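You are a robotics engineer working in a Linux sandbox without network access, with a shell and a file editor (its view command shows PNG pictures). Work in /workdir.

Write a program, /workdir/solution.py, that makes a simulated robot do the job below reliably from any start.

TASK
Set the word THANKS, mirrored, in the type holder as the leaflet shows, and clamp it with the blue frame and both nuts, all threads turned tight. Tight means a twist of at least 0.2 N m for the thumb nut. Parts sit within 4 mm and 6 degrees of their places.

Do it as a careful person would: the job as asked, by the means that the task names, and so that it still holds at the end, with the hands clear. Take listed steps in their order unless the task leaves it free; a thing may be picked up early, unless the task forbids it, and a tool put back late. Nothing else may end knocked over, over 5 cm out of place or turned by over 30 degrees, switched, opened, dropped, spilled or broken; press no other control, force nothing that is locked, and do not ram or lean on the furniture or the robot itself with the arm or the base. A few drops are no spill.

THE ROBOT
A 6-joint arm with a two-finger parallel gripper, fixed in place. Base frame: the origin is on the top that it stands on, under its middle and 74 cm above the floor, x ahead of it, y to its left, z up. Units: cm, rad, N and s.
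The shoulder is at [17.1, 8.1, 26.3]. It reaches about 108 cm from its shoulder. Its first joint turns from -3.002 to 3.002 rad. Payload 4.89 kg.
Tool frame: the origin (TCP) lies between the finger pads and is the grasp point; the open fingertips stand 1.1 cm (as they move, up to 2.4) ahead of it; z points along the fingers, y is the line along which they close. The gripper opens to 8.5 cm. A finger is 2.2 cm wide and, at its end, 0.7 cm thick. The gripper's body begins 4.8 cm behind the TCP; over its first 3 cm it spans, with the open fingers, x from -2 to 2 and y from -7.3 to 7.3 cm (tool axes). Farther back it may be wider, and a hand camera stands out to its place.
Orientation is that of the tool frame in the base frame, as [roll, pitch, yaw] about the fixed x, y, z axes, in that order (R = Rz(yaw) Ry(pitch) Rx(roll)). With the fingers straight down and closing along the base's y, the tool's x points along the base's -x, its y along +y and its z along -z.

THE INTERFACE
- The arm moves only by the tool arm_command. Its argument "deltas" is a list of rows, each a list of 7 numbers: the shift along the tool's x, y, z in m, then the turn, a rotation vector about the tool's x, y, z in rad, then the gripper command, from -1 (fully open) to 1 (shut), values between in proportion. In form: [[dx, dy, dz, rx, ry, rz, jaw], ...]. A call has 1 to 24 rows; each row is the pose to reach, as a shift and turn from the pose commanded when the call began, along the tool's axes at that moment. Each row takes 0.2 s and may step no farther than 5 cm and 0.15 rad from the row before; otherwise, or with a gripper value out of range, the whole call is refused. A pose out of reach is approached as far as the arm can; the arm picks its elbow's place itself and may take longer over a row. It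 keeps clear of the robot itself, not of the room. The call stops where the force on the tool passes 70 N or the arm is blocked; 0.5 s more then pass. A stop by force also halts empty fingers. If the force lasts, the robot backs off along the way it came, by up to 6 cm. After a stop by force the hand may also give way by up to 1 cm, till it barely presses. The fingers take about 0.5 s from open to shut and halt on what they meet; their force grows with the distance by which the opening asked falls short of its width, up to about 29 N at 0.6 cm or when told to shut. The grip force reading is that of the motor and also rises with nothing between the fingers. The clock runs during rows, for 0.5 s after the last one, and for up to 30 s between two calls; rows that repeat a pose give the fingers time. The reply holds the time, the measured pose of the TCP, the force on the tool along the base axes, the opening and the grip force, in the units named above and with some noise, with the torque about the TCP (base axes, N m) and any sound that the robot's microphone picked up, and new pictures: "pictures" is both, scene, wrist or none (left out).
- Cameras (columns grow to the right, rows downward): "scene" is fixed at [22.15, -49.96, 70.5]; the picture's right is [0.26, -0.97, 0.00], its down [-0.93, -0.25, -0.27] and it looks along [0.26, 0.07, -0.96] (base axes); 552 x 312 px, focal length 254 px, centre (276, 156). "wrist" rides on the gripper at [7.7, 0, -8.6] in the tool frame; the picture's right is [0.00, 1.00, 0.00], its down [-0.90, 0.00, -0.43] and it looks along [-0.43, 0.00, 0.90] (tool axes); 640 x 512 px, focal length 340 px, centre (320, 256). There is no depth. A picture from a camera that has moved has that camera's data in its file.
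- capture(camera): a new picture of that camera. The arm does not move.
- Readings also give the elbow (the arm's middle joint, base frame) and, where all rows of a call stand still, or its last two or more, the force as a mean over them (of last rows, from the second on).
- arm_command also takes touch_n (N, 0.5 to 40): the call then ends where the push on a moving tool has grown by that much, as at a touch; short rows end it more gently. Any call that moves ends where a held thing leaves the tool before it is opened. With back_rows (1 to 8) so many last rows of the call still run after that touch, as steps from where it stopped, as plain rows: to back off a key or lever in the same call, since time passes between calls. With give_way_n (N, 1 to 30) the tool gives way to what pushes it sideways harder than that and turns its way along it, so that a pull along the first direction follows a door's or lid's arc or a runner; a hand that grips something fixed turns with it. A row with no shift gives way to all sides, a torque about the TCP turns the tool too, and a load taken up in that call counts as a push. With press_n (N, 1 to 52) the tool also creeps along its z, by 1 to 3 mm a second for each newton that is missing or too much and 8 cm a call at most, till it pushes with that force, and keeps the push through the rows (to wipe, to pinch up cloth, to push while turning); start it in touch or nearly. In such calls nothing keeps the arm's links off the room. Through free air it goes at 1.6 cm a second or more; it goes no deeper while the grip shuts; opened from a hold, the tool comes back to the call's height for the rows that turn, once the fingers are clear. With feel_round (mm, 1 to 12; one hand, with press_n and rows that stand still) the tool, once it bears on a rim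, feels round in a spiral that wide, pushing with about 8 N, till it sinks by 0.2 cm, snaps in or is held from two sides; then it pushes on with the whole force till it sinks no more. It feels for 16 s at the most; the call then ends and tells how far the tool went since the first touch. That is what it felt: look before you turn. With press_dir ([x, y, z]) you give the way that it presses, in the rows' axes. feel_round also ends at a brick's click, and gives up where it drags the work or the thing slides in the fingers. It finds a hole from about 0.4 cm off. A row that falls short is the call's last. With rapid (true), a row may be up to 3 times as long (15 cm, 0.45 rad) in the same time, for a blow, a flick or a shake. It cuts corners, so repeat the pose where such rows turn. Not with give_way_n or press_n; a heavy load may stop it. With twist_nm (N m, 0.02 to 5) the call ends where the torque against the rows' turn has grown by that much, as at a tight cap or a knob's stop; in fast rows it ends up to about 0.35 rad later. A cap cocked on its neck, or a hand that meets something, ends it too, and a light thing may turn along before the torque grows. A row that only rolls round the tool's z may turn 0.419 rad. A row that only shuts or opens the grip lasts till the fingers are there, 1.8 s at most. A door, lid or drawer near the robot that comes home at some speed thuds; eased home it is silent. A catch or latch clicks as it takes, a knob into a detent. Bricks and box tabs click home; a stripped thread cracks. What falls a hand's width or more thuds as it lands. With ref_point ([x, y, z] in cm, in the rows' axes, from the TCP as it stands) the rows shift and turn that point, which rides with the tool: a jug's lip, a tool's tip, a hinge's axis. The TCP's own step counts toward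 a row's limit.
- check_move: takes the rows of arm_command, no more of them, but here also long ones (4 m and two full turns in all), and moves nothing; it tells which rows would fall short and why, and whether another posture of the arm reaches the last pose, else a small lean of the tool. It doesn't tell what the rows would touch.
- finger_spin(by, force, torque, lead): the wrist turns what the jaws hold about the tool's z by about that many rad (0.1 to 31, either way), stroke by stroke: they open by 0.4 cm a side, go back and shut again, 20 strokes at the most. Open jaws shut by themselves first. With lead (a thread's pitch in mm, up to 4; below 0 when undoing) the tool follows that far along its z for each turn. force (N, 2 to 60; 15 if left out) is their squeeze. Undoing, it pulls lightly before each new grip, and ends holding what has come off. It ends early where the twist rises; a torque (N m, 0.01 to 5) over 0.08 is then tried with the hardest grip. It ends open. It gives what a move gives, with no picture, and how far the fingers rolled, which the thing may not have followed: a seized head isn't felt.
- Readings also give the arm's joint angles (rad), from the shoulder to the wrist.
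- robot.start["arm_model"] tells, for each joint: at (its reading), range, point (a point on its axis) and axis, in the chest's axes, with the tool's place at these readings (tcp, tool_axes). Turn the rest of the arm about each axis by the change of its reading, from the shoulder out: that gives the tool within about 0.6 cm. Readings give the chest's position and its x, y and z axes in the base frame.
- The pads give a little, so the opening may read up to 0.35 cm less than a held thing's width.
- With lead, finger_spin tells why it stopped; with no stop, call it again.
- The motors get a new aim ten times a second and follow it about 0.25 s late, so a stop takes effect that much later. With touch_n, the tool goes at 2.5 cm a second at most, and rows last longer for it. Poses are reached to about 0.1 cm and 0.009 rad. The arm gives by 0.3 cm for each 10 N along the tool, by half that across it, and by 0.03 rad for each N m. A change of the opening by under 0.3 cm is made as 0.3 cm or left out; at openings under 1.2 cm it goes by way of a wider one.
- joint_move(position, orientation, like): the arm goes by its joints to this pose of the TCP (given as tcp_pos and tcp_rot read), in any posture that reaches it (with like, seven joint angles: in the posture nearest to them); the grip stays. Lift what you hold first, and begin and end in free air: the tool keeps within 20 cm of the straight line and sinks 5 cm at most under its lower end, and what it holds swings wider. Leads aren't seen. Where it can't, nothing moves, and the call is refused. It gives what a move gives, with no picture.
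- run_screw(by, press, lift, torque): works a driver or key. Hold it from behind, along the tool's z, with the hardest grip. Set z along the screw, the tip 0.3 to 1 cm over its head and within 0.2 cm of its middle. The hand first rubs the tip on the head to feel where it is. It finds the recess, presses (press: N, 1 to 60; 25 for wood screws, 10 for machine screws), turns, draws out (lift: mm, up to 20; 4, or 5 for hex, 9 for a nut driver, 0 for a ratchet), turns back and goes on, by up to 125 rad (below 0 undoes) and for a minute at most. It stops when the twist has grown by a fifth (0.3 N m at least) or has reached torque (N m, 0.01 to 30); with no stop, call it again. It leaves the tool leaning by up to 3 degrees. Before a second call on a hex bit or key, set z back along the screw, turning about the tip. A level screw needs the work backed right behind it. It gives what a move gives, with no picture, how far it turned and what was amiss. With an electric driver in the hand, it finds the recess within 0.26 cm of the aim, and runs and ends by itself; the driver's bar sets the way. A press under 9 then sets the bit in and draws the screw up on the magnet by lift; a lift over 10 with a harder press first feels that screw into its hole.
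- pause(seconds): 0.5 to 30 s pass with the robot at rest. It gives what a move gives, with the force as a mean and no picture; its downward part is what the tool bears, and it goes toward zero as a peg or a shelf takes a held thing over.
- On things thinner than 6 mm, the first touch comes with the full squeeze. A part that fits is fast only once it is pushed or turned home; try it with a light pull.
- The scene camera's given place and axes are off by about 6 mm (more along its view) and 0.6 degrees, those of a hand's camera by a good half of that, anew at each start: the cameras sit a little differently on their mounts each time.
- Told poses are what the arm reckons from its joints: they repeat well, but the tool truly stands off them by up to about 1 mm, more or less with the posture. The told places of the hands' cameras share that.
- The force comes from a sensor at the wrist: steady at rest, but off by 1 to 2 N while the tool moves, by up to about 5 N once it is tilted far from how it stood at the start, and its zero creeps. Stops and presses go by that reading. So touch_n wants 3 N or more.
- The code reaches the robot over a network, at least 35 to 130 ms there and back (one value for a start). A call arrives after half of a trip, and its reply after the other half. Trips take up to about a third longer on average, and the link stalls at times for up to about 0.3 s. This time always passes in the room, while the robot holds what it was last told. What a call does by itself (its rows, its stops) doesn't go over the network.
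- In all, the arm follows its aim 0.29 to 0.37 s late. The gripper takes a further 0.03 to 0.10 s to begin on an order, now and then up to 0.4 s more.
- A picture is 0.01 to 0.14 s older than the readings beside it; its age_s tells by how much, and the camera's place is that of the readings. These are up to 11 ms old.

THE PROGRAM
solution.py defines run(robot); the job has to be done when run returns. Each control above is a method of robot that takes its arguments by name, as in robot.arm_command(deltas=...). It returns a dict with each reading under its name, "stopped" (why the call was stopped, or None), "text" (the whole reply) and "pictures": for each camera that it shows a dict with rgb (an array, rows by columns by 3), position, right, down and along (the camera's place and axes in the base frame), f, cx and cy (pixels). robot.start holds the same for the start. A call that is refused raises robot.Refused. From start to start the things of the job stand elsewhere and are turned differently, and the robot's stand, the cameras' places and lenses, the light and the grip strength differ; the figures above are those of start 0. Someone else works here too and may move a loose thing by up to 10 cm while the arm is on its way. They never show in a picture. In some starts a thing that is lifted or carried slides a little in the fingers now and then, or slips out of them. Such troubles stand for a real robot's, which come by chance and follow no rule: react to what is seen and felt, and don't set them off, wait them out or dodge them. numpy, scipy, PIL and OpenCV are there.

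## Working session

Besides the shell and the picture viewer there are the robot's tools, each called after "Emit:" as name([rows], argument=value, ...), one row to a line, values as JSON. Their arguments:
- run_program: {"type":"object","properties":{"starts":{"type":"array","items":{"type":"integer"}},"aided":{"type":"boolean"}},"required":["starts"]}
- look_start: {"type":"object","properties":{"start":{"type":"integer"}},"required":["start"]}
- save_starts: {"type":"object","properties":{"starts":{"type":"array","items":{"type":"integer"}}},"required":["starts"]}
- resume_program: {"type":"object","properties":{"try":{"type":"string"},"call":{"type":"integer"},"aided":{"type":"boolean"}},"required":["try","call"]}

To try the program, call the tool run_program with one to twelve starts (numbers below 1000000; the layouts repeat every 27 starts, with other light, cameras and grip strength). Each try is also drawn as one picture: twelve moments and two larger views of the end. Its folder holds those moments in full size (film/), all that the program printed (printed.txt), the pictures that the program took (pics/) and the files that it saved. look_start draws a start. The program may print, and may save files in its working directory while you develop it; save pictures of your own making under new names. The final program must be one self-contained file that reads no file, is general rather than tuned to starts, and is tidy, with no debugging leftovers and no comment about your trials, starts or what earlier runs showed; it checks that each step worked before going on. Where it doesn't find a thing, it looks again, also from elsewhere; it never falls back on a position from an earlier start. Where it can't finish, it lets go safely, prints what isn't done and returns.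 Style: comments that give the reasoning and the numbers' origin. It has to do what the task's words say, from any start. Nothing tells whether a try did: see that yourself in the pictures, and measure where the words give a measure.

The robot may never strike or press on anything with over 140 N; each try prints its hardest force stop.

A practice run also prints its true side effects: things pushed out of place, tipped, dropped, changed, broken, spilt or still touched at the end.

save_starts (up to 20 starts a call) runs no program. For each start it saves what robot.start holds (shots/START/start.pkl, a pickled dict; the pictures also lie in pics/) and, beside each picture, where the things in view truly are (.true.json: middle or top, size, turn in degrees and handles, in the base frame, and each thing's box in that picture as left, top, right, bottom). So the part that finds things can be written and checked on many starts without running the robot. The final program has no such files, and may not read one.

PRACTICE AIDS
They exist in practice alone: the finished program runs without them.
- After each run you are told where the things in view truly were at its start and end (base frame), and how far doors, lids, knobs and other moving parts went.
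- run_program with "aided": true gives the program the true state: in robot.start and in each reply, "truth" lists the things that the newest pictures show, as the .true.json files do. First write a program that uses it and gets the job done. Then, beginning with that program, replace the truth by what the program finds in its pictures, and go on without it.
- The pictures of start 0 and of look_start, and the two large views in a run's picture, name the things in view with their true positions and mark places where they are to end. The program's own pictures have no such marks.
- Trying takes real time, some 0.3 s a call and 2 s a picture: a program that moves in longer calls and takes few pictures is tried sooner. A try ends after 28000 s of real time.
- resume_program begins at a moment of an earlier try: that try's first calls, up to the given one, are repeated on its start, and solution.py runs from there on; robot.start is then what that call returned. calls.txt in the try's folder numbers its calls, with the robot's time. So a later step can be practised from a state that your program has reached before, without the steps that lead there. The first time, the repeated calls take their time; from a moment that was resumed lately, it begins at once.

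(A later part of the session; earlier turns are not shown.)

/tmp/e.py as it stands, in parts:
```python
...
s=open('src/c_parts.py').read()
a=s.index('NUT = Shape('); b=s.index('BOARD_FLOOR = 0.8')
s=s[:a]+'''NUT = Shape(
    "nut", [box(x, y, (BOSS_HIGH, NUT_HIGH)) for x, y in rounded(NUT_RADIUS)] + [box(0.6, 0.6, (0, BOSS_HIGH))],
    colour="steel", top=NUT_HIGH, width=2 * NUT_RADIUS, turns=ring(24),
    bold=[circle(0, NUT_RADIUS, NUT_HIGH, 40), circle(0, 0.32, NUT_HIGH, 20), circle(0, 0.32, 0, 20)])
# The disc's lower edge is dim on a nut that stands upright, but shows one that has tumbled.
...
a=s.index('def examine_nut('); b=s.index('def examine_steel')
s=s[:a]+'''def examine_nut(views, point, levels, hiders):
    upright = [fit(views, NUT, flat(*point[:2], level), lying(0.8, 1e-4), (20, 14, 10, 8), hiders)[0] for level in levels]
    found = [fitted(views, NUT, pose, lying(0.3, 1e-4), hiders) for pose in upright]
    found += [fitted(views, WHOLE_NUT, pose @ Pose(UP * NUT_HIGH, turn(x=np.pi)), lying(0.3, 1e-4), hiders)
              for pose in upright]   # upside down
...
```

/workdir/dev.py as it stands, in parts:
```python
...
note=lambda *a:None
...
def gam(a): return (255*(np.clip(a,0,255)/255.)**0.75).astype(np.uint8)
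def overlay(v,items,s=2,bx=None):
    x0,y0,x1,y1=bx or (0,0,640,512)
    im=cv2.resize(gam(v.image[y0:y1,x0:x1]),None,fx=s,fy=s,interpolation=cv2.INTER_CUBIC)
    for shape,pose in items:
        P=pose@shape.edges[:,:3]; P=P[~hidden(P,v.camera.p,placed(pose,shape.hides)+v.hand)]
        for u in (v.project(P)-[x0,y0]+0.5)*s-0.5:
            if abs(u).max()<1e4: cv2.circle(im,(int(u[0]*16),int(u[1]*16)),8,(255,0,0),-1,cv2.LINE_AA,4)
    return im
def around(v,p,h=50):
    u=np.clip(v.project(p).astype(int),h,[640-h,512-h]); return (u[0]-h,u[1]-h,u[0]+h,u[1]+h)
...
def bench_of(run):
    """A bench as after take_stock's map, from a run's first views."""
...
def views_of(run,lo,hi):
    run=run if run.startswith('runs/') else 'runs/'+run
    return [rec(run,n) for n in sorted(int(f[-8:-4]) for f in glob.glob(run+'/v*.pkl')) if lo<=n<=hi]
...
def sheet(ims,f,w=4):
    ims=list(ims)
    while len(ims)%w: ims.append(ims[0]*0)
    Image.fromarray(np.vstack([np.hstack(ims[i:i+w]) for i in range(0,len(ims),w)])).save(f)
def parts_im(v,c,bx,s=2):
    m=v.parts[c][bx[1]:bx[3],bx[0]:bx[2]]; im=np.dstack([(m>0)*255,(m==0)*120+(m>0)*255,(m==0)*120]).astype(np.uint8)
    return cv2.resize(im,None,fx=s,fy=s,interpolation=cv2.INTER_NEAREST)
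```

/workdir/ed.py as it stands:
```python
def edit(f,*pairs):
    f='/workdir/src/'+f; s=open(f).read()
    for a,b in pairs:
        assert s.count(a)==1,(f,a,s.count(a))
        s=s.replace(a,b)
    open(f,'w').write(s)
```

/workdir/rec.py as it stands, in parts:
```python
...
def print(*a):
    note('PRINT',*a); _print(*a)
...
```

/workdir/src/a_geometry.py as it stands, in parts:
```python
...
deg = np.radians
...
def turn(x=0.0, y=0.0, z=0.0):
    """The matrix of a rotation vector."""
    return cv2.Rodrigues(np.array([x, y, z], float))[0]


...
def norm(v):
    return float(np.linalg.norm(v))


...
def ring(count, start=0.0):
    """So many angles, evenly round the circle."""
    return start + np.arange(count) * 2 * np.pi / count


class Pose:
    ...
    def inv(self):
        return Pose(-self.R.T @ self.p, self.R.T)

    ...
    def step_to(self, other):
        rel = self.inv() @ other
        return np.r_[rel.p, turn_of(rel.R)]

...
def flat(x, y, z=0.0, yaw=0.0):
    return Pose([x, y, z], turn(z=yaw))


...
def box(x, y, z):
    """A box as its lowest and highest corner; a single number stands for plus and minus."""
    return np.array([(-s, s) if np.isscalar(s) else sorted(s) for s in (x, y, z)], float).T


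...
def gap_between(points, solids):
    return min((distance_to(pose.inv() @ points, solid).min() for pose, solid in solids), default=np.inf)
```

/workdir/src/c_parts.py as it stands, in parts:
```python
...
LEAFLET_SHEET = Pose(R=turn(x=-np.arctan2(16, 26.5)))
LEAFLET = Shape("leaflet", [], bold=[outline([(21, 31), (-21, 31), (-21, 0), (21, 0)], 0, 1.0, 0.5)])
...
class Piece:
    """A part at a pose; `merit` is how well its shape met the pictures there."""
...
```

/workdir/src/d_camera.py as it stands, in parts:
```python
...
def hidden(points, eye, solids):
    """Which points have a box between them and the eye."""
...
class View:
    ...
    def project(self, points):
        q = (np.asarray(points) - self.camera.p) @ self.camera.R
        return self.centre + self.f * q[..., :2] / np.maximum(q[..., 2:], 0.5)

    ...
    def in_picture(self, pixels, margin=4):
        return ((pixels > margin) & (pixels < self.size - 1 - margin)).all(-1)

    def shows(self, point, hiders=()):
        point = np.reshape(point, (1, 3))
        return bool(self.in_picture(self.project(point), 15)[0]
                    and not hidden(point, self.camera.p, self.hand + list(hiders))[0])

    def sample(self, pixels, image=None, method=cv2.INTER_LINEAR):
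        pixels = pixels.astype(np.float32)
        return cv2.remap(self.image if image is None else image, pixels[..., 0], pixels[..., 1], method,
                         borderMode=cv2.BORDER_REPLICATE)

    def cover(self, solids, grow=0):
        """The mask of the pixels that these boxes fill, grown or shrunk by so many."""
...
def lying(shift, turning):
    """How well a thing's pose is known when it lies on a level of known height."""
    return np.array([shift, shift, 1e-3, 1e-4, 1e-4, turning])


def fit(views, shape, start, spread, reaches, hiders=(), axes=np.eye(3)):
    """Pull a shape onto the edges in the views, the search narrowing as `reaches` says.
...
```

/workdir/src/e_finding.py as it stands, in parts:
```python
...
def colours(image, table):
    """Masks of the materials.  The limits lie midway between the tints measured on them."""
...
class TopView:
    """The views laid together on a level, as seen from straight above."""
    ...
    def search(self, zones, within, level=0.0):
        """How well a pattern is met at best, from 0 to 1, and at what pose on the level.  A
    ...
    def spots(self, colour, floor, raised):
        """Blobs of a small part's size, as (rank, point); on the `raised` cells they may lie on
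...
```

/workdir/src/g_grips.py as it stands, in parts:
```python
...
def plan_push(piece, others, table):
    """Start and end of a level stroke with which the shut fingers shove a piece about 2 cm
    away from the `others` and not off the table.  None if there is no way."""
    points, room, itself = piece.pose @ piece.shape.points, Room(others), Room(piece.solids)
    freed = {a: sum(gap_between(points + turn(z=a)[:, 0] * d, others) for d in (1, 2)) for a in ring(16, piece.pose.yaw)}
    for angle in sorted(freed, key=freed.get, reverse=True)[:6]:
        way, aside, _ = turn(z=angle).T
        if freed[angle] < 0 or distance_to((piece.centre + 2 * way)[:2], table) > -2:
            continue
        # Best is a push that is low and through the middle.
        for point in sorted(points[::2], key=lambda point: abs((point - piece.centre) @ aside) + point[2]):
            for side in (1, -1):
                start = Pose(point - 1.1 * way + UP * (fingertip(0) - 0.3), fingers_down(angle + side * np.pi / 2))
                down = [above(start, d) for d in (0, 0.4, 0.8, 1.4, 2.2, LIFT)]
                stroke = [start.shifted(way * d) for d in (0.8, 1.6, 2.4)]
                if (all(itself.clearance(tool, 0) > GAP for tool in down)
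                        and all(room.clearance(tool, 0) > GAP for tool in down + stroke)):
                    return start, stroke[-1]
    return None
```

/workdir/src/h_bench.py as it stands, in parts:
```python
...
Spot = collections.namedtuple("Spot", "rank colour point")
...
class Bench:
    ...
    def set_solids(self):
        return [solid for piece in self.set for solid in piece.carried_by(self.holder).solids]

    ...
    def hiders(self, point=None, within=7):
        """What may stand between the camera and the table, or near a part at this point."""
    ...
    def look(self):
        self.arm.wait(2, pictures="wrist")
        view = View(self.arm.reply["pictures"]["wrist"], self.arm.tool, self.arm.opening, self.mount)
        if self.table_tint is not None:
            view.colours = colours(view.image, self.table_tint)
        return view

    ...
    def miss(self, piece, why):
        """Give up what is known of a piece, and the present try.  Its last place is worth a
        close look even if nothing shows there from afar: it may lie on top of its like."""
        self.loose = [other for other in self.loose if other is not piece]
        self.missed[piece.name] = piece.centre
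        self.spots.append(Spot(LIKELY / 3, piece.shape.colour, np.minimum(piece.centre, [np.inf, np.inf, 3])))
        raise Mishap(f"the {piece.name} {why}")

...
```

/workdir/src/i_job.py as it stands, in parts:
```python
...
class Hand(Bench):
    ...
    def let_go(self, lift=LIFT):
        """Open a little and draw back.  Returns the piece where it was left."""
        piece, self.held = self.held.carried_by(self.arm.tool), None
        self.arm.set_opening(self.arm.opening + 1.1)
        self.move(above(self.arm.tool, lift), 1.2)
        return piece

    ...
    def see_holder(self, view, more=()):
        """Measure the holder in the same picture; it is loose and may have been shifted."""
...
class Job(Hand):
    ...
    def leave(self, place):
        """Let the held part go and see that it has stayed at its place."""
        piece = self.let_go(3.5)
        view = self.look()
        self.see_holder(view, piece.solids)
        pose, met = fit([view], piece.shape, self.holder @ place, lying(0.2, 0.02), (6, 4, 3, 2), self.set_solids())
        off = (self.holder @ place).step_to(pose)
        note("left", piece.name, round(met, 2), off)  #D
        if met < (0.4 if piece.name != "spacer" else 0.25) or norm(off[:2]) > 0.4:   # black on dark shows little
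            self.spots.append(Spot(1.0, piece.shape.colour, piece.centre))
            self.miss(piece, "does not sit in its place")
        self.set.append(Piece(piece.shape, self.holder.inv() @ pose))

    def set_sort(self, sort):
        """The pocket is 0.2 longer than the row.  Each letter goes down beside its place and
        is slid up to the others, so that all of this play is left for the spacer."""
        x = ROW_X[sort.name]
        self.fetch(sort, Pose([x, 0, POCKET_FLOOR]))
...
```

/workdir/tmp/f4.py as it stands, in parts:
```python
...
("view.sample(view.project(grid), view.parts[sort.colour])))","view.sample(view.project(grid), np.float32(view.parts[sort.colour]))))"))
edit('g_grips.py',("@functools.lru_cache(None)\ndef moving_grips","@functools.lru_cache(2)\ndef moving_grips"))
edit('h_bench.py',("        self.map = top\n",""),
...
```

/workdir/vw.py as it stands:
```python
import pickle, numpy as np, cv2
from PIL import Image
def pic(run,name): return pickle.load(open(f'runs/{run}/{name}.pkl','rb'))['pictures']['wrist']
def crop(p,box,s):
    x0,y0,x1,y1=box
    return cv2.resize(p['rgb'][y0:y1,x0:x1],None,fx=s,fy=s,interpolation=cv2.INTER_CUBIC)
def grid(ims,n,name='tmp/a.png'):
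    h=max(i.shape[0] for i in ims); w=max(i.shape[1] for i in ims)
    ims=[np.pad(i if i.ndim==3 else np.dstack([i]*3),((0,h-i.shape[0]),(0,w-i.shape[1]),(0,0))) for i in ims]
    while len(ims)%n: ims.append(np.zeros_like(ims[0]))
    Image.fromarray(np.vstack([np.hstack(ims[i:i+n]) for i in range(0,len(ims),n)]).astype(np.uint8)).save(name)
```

```bash
cd /workdir && python3 - <<'EOF'
from ed import edit
edit('i_job.py',('''        piece = self.let_go(3.5)
        view = self.look()
        self.see_holder(view, piece.solids)
        pose, met = fit([view], piece.shape, self.holder @ place, lying(0.2, 0.02), (6, 4, 3, 2), self.set_solids())
        off = (self.holder @ place).step_to(pose)
        note("left", piece.name, round(met, 2), off)  #D
        if met < (0.4 if piece.name != "spacer" else 0.25) or norm(off[:2]) > 0.4:   # black on dark shows little
            self.spots.append(Spot(1.0, piece.shape.colour, piece.centre))
            self.miss(piece, "does not sit in its place")
        self.set.append(Piece(piece.shape, self.holder.inv() @ pose))
''','''        piece = self.let_go(3.5)
        shape, view = piece.shape, self.look()
        self.see_holder(view, piece.solids)
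        pose = self.holder @ place
        if shape.name == "spacer":   # its edges are faint there, but its top hides the T's flank
            met = 1 - view.colours["brass"][view.cover([(pose, box(0.3, 0.9, (shape.top, shape.top)))])].mean()
        else:
            pose, met = fit([view], shape, pose, lying(0.2, 0.02), (6, 4, 3, 2), self.set_solids())
        off = (self.holder @ place).step_to(pose)
        note("left", piece.name, round(met, 2), off)  #D
        if met < 0.4 or norm(off[:2]) > 0.4:
            self.spots.append(Spot(1.0, shape.colour, piece.centre))
            self.miss(piece, "does not sit in its place")
        self.set.append(Piece(shape, self.holder.inv() @ pose))
'''))
edit('g_grips.py',('''    freed = {a: sum(gap_between(points + turn(z=a)[:, 0] * d, others) for d in (1, 2)) for a in ring(16, piece.pose.yaw)}
''','''    freed = {angle: sum(gap_between(points + turn(z=angle)[:, 0] * d, others) for d in (1, 2))
             for angle in ring(16, piece.pose.yaw)}
'''))
EOF
cat > tmp/h7.py <<'EOF'
import sys,re; sys.path.insert(0,'/workdir')
from dev import *
V=views_of('031_start125',410,424)[:3]+views_of('031_start125',440,453)[:1]
b=bench_of('031_start125'); print(b.table, b.leaflet)
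V+=[v for v in b.views if v.shows([-21,-70,1])][:2]
sheet([gam(v.image) for v in V],'tmp/a.png',3)
EOF
python3 tmp/h7.py
```

```text
[[-22.4 -94. ]
 [ 46.4  17.6]] <dev.Pose object at 0x7f1a8731a8d0>
```

View /workdir/tmp/a.png

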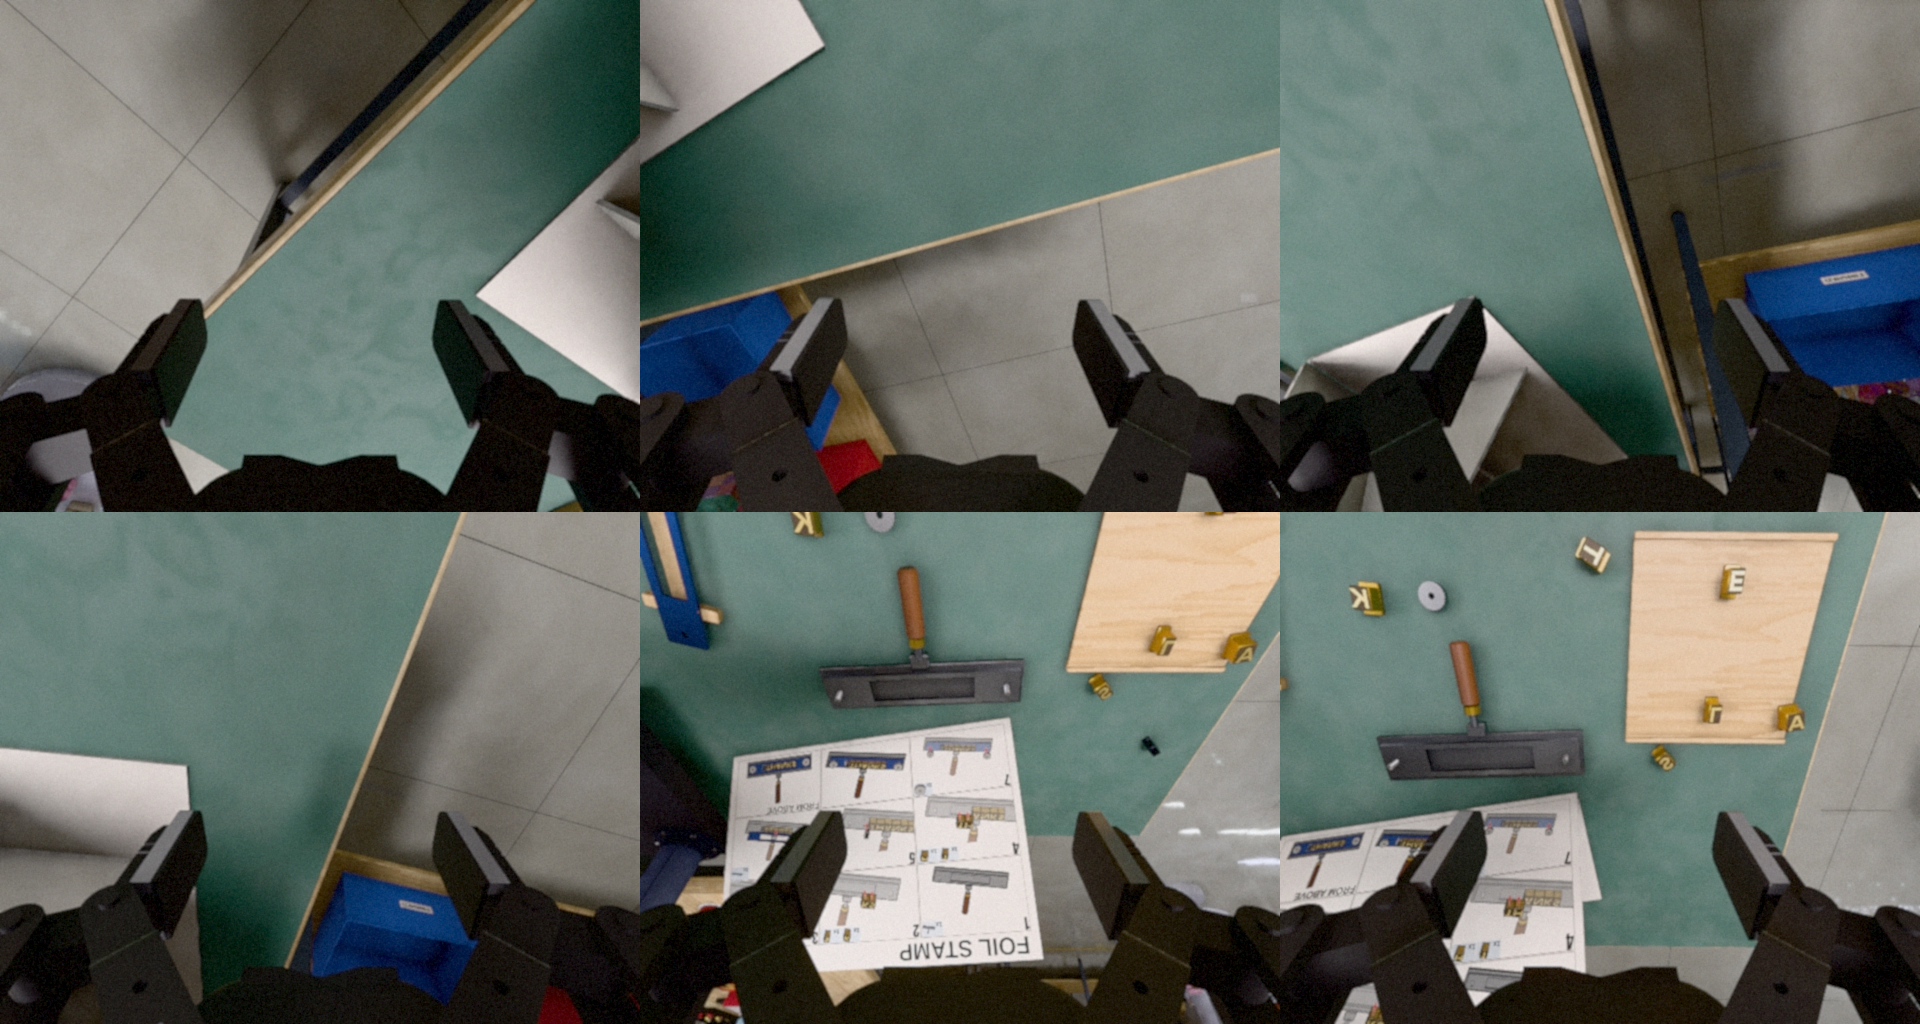

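```bash
cd /workdir && cat > tmp/h8.py <<'EOF'
import sys,re; sys.path.insert(0,'/workdir')
from dev import *
def total(top,pts):
    t=0
    for view in top.views:
        pixels, ray = view.project(pts), view.camera.p - pts
        seen = view.in_picture(pixels) & (ray @ view.camera.R[:, 2] < 0)
        seen &= view.sample(pixels[None], view.blocked.astype(np.uint8), cv2.INTER_NEAREST)[0] == 0
        seen &= ~hidden(pts, view.camera.p, top.hiders)
        t=t+seen*(ray[:,2]/np.linalg.norm(ray,axis=1))**4
    return t
for f in sorted(glob.glob('runs/0[23][015]_*/notes.txt')):
    run=f.split('/')[1]
    if int(run[:3])<25: continue
    try: b=bench_of(run)
    except Exception as e: continue
    top=TopView(b.views[:7],b.hiders())
    good=[]
    for l in open(f):
        m=re.search(r'examined (steel|brass) (\S+) (\w+)@\((\S+?),(\S+?),(\S+) y(\S+) t(\d+)\) m(\S+)',l)
        if m and float(m[9])>0.66: good.append([float(m[4]),float(m[5]),1.4])
    good=np.array(good); tg=total(top,good); i=tg.argmin()
    sp=[s for s in b.spots if s.rank>0.2]
    ts=total(top,np.array([s.point for s in sp]))
    print(run[4:],'min true %.2f'%tg[i],good[i,:2],'| weak spots',[(s.colour,round(s.rank,2),tuple(s.point[:2].round().astype(int).tolist()),round(float(t),2)) for s,t in zip(sp,ts) if t<0.35],flush=True)
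EOF
python3 tmp/h8.py
```

```text
start100 min true 1.13 [ 43.7 -54.1] | weak spots [('steel', np.float64(0.29), (-17, -42), 0.23), ('steel', np.float64(0.28), (-17, -36), 0.22), ('steel', np.float64(0.27), (-14, -36), 0.22)]
start101 min true 0.50 [ 49.7 -92.3] | weak spots [('steel', np.float64(0.51), (-12, -34), 0.13)]
start102 min true 0.97 [ 39.1 -60.1] | weak spots [('steel', np.float64(0.29), (-15, -30), 0.18)]
start103 min true 0.98 [ 47.6 -17.4] | weak spots []
start104 min true 0.71 [  3.3 -41. ] | weak spots [('steel', np.float64(0.6), (-16, -34), 0.1), ('steel', np.float64(0.43), (-16, -46), 0.17), ('steel', np.float64(0.29), (-15, -40), 0.19), ('steel', np.float64(0.23), (-7, -101), 0.07)]
start105 min true 0.89 [ 52.6 -84.8] | weak spots []
start106 min true 0.78 [ 52.8 -87.4] | weak spots [('steel', np.float64(0.43), (-10, -25), 0.28), ('steel', np.float64(0.21), (-10, -32), 0.29)]
start107 min true 0.95 [ 46.4 -16.6] | weak spots []
start108 min true 1.01 [ 46.2 -89.1] | weak spots []
start109 min true 1.02 [ 40.7 -60.1] | weak spots [('steel', np.float64(0.49), (-16, -30), 0.1)]
start110 min true 1.06 [ 40.1 -90.2] | weak spots [('steel', np.float64(0.69), (-16, -34), 0.1), ('brass', np.float64(0.26), (46, -104), 0.3)]
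start111 min true 1.19 [ 25.1 -11.9] | weak spots [('steel', np.float64(0.28), (-17, -42), 0.1)]
start112 min true 1.28 [  5.1 -80.9] | weak spots [('steel', np.float64(0.26), (-16, -25), 0.17)]
start113 min true 0.90 [ 48.  -26.7] | weak spots [('steel', np.float64(0.25), (-17, -29), 0.1)]
start114 min true 0.99 [ 39.7 -61.9] | weak spots [('steel', np.float64(0.41), (-16, -25), 0.11)]
start115 min true 0.94 [ 51.9 -88.6] | weak spots [('steel', np.float64(0.44), (-9, -30), 0.24), ('steel', np.float64(0.3), (-11, -25), 0.14)]
start116 min true 1.17 [ 52.7 -77.8] | weak spots [('steel', np.float64(0.28), (-10, -36), 0.23)]
start117 min true 0.90 [ 41.6 -93.5] | weak spots [('steel', np.float64(0.25), (-12, -25), 0.13)]
start118 min true 0.86 [ 52.8 -89.7] | weak spots [('steel', np.float64(0.59), (-8, -25), 0.23)]
start119 min true 1.09 [  9.9 -89.4] | weak spots [('steel', np.float64(0.28), (-13, -42), 0.11)]
start120 min true 1.06 [ 47.7 -88. ] | weak spots [('steel', np.float64(0.26), (-7, -40), 0.16), ('steel', np.float64(0.25), (-10, -34), 0.26)]
start121 min true 0.92 [ 39.9 -65.1] | weak spots [('steel', np.float64(0.47), (31, 10), 0.33)]
start122 min true 0.97 [ 48.8 -23.1] | weak spots [('steel', np.float64(0.26), (-10, -24), 0.22), ('steel', np.float64(0.25), (-10, -30), 0.23)]
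start123 min true 1.06 [ 41.2 -59.3] | weak spots []
start124 min true 0.95 [ 45.3 -19.4] | weak spots []
start125 min true 1.16 [ 41.9 -88.4] | weak spots []
start126 min true 0.92 [ 44.8 -23.6] | weak spots [('steel', np.float64(0.81), (-16, -26), 0.11)]
start127 min true 1.14 [ 43.6 -51.7] | weak spots []
start128 min true 0.49 [ 49.6 -92.4] | weak spots [('steel', np.float64(0.23), (-11, -34), 0.18)]
start129 min true 0.99 [ 39.1 -60.1] | weak spots [('steel', np.float64(0.29), (-9, -42), 0.2), ('steel', np.float64(0.25), (-15, -24), 0.17)]
start130 min true 0.98 [ 47.5 -17.4] | weak spots []
start131 min true 0.70 [  3.3 -41. ] | weak spots [('steel', np.float64(0.82), (-16, -45), 0.09), ('steel', np.float64(0.31), (-15, -39), 0.19), ('brass', np.float64(0.31), (-15, -47), 0.09), ('brass', np.float64(0.27), (46, -104), 0.3), ('steel', np.float64(0.26), (-17, -38), 0.19)]
start132 min true 0.90 [ 52.6 -84.8] | weak spots []
start133 min true 0.79 [ 52.7 -87.5] | weak spots [('steel', np.float64(0.39), (-10, -25), 0.28), ('steel', np.float64(0.23), (4, -40), 0.11)]
start134 min true 0.96 [ 46.4 -16.6] | weak spots []
start135 min true 1.00 [ 46.2 -89.1] | weak spots []
```

```bash
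cd /workdir && cat > tmp/h9.py <<'EOF'
import sys,re; sys.path.insert(0,'/workdir')
from dev import *
exec(open('tmp/h8.py').read().split('for f in sorted')[0].split('from dev import *')[1])
b=bench_of('031_start125')
top=TopView(b.views,b.hiders())
sp=[s for s in b.spots if s.rank>0.2 and s.colour=='steel']
ts=total(top,np.array([s.point for s in sp]))
for s,t in zip(sp,ts): print(round(s.rank,2),s.point.round(1),round(t,2))
print(b.table)
V=[v for v in b.views if v.shows([-20,-70,1.4])]
print(len(V))
sheet([x for v in V for x in (overlay(v,[],3,around(v,np.array([-20,-70,1.4]),80)),parts_im(v,'steel',around(v,np.array([-20,-70,1.4]),80),3))],'tmp/a.png',4)
EOF
python3 tmp/h9.py; head -8 runs/031_start125/notes.txt
```

```text
1.02 [ 30.4 -51.2   1.4] 2.3
0.94 [ 19.2 -19.2   1.4] 1.2
0.77 [  2.8 -85.6   1.4] 0.71
0.36 [ 11.6 -47.6   1.4] 4.4
0.35 [22.4 -6.   2.8] 0.92
0.27 [ 43.2 -79.6   1.4] 1.62
[[-22.4 -94. ]
 [ 46.4  17.6]]
2
0 STEP finding the parts 0.0
16 find leaflet 0.97 0.51 (4.3,-44.1,-0.00 y100 t0)
16 find board 0.9 0.43 (25.8,-80.1,-0.00 y-0 t0)
16 find holder 0.92 0.44 (13.4,-53.5,-0.00 y-88 t0)
16 find frame 0.7 0.25 (30.5,-30.9,1.20 y163 t0)
16 survey (13.4,-53.5,-0.00 y-88 t0) (30.5,-30.9,1.20 y163 t0) (4.3,-44.1,-0.00 y100 t0) (25.8,-80.1,-0.00 y-0 t0)
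24 calibrated [-0.02 0.37 -0.59 -0.12 0.07 -0.32] [0.78 0.78 0.78 0.80] (12.7,-53.5,0.00 y-87 t0)
24 find leaflet 0.96 0.48 (3.5,-44.4,0.00 y100 t0)
```

View /workdir/tmp/a.png

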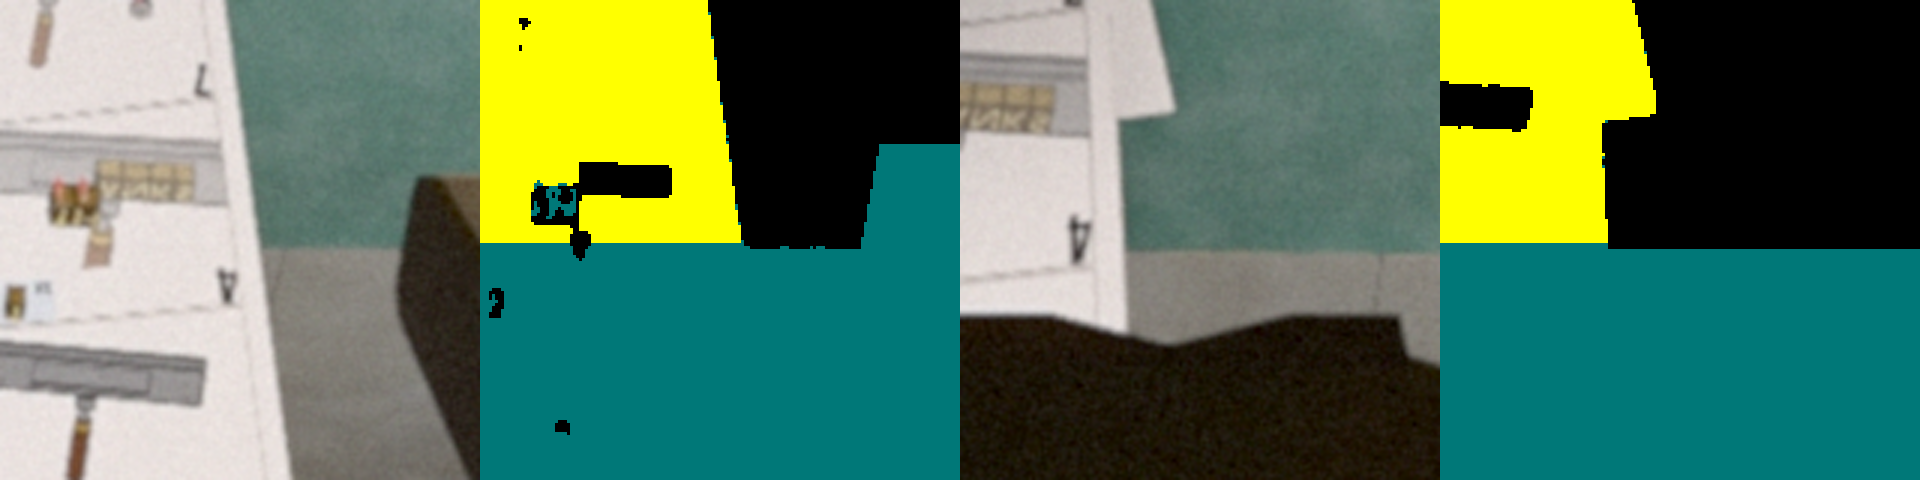

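```bash
cd /workdir && ls runs/031_start125 | grep -v '^v0' ; cat > tmp/h10.py <<'EOF'
import sys,re; sys.path.insert(0,'/workdir')
from dev import *
b=bench_of('031_start125')
print(b.leaflet.p,np.degrees(b.leaflet.yaw))
L=flat(3.5,-44.4,0,deg(100))
V=[v for v in b.views if v.shows(b.leaflet@LEAFLET_SHEET@[0,0,15]) or v.shows(b.leaflet@[18,0,0]) or v.shows(b.leaflet@[-18,0,0])]
print(len(V))
sheet([overlay(v,[(LEAFLET,L)],1) for v in V][:6],'tmp/a.png',3)
EOF
python3 tmp/h10.py; grep -h "find leaflet" runs/031_*/notes.txt | head -50
```

```text
calls.txt
film
film.png
notes.txt
pics
printed.txt
solution.py
[ 3.53429088e+00 -4.43722006e+01  1.34636079e-04] 100.49623317816628
9
16 find leaflet 0.98 0.55 (4.6,-55.0,-0.00 y85 t0)
24 find leaflet 0.98 0.59 (5.0,-55.3,0.00 y85 t0)
85 find leaflet 0.99 0.59 (5.0,-55.5,-0.00 y86 t0)
16 find leaflet 0.97 0.51 (4.3,-44.1,-0.00 y100 t0)
24 find leaflet 0.96 0.48 (3.5,-44.4,0.00 y100 t0)
554 find leaflet 0.96 0.54 (3.9,-46.7,0.00 y100 t0)
647 find leaflet 0.97 0.42 (3.9,-46.0,0.00 y100 t0)
16 find leaflet 0.99 0.6 (6.6,-50.2,0.00 y93 t0)
24 find leaflet 0.99 0.56 (6.4,-50.2,0.00 y93 t0)
364 find leaflet 0.99 0.69 (6.5,-50.5,0.00 y93 t0)
16 find leaflet 0.98 0.54 (6.2,-66.4,-0.00 y98 t0)
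24 find leaflet 0.98 0.57 (6.3,-66.6,0.00 y98 t0)
16 find leaflet 0.95 0.63 (8.9,-58.3,0.00 y88 t0)
24 find leaflet 0.97 0.63 (9.2,-58.4,0.00 y88 t0)
16 find leaflet 0.98 0.58 (5.2,-66.6,-0.00 y88 t0)
24 find leaflet 0.98 0.57 (5.1,-67.2,0.00 y89 t0)
185 find leaflet 0.98 0.66 (5.1,-67.2,-0.00 y89 t0)
16 find leaflet 0.94 0.3 (12.4,-51.3,0.00 y92 t0)
24 find leaflet 0.95 0.46 (11.9,-51.9,0.00 y93 t0)
382 find leaflet 0.94 0.56 (12.0,-51.9,0.00 y93 t0)
16 find leaflet 0.97 0.57 (5.9,-72.5,0.00 y88 t0)
24 find leaflet 0.96 0.51 (5.8,-72.3,0.00 y88 t0)
16 find leaflet 0.97 0.57 (11.5,-53.1,0.00 y81 t0)
24 find leaflet 0.98 0.6 (11.4,-53.3,0.00 y81 t0)
16 find leaflet 0.96 0.51 (11.7,-59.3,-0.00 y96 t0)
24 find leaflet 0.97 0.55 (11.5,-60.8,0.00 y96 t0)
16 find leaflet 0.98 0.71 (5.3,-48.3,0.00 y91 t0)
24 find leaflet 0.97 0.62 (5.1,-48.5,0.00 y91 t0)
254 find leaflet 0.98 0.72 (5.1,-48.6,0.00 y91 t0)
16 find leaflet 0.96 0.53 (9.1,-57.3,0.00 y96 t0)
24 find leaflet 0.98 0.57 (9.3,-57.2,0.00 y96 t0)
```

View /workdir/tmp/a.png

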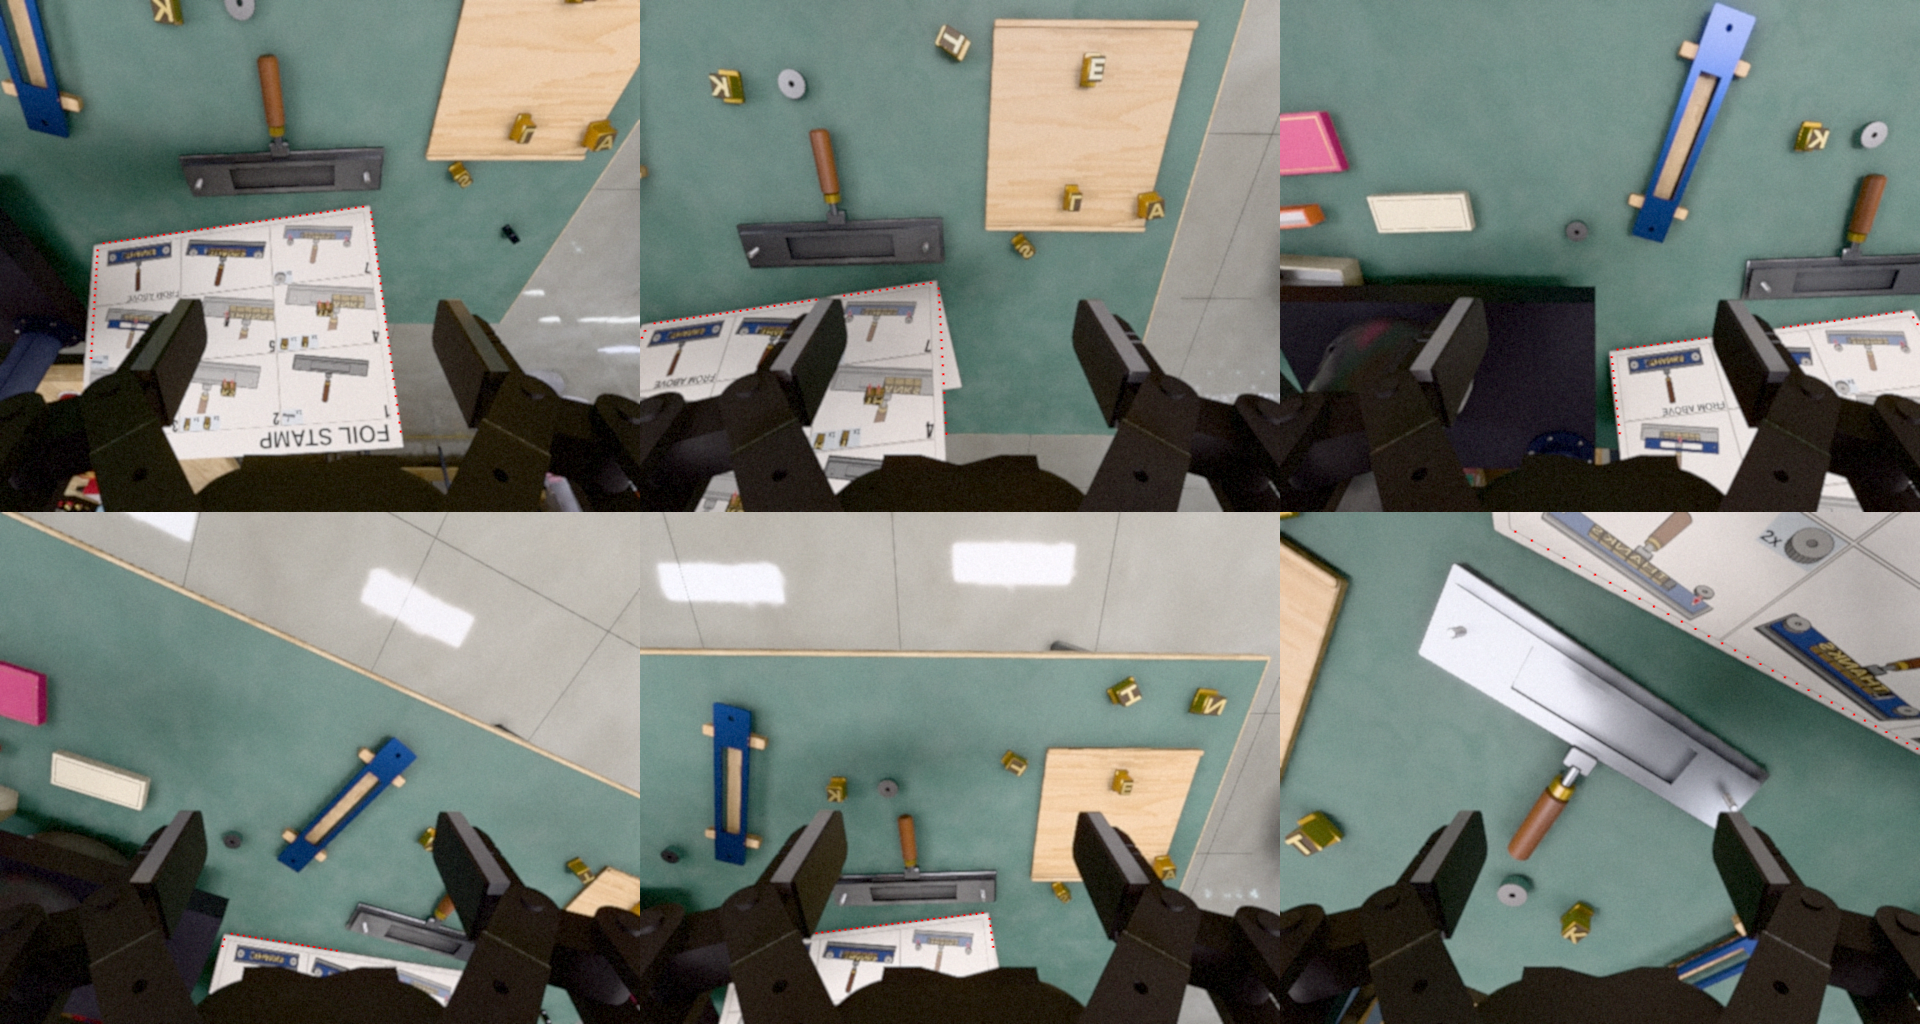

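```bash
cd /workdir && cat > tmp/h10.py <<'EOF'
import sys,re; sys.path.insert(0,'/workdir')
from dev import *
L=flat(3.5,-44.4,0,deg(100))
V=views_of('031_start125',541,554)[:3]+views_of('031_start125',633,647)[:3]
sheet([overlay(v,[(LEAFLET,L)],1) for v in V][:6],'tmp/a.png',3)
EOF
python3 tmp/h10.py; cat runs/031_start125/printed.txt | tail -5; grep -c . runs/031_start125/calls.txt; grep -i "stop" runs/031_start125/notes.txt | head
```

```text
Trying again: the A slipped out of the fingers.
Trying again: the fingers stand out beside the T.
Stopped, because the spacer was not found.  Not done: setting the spacer, laying the frame on, screwing on the nut by the S, screwing on the nut by the spacer, tightening the nuts.
744
197 STOPPED stopped in row 5: the held thing left the tool; the commanded pose is now the measured one [18.26, -89.76, 9.1] 0.0
740 PRINT Stopped, because the spacer was not found.  Not done: setting the spacer, laying the frame on, screwing on the nut by the S, screwing on the nut by the spacer, tightening the nuts.
```

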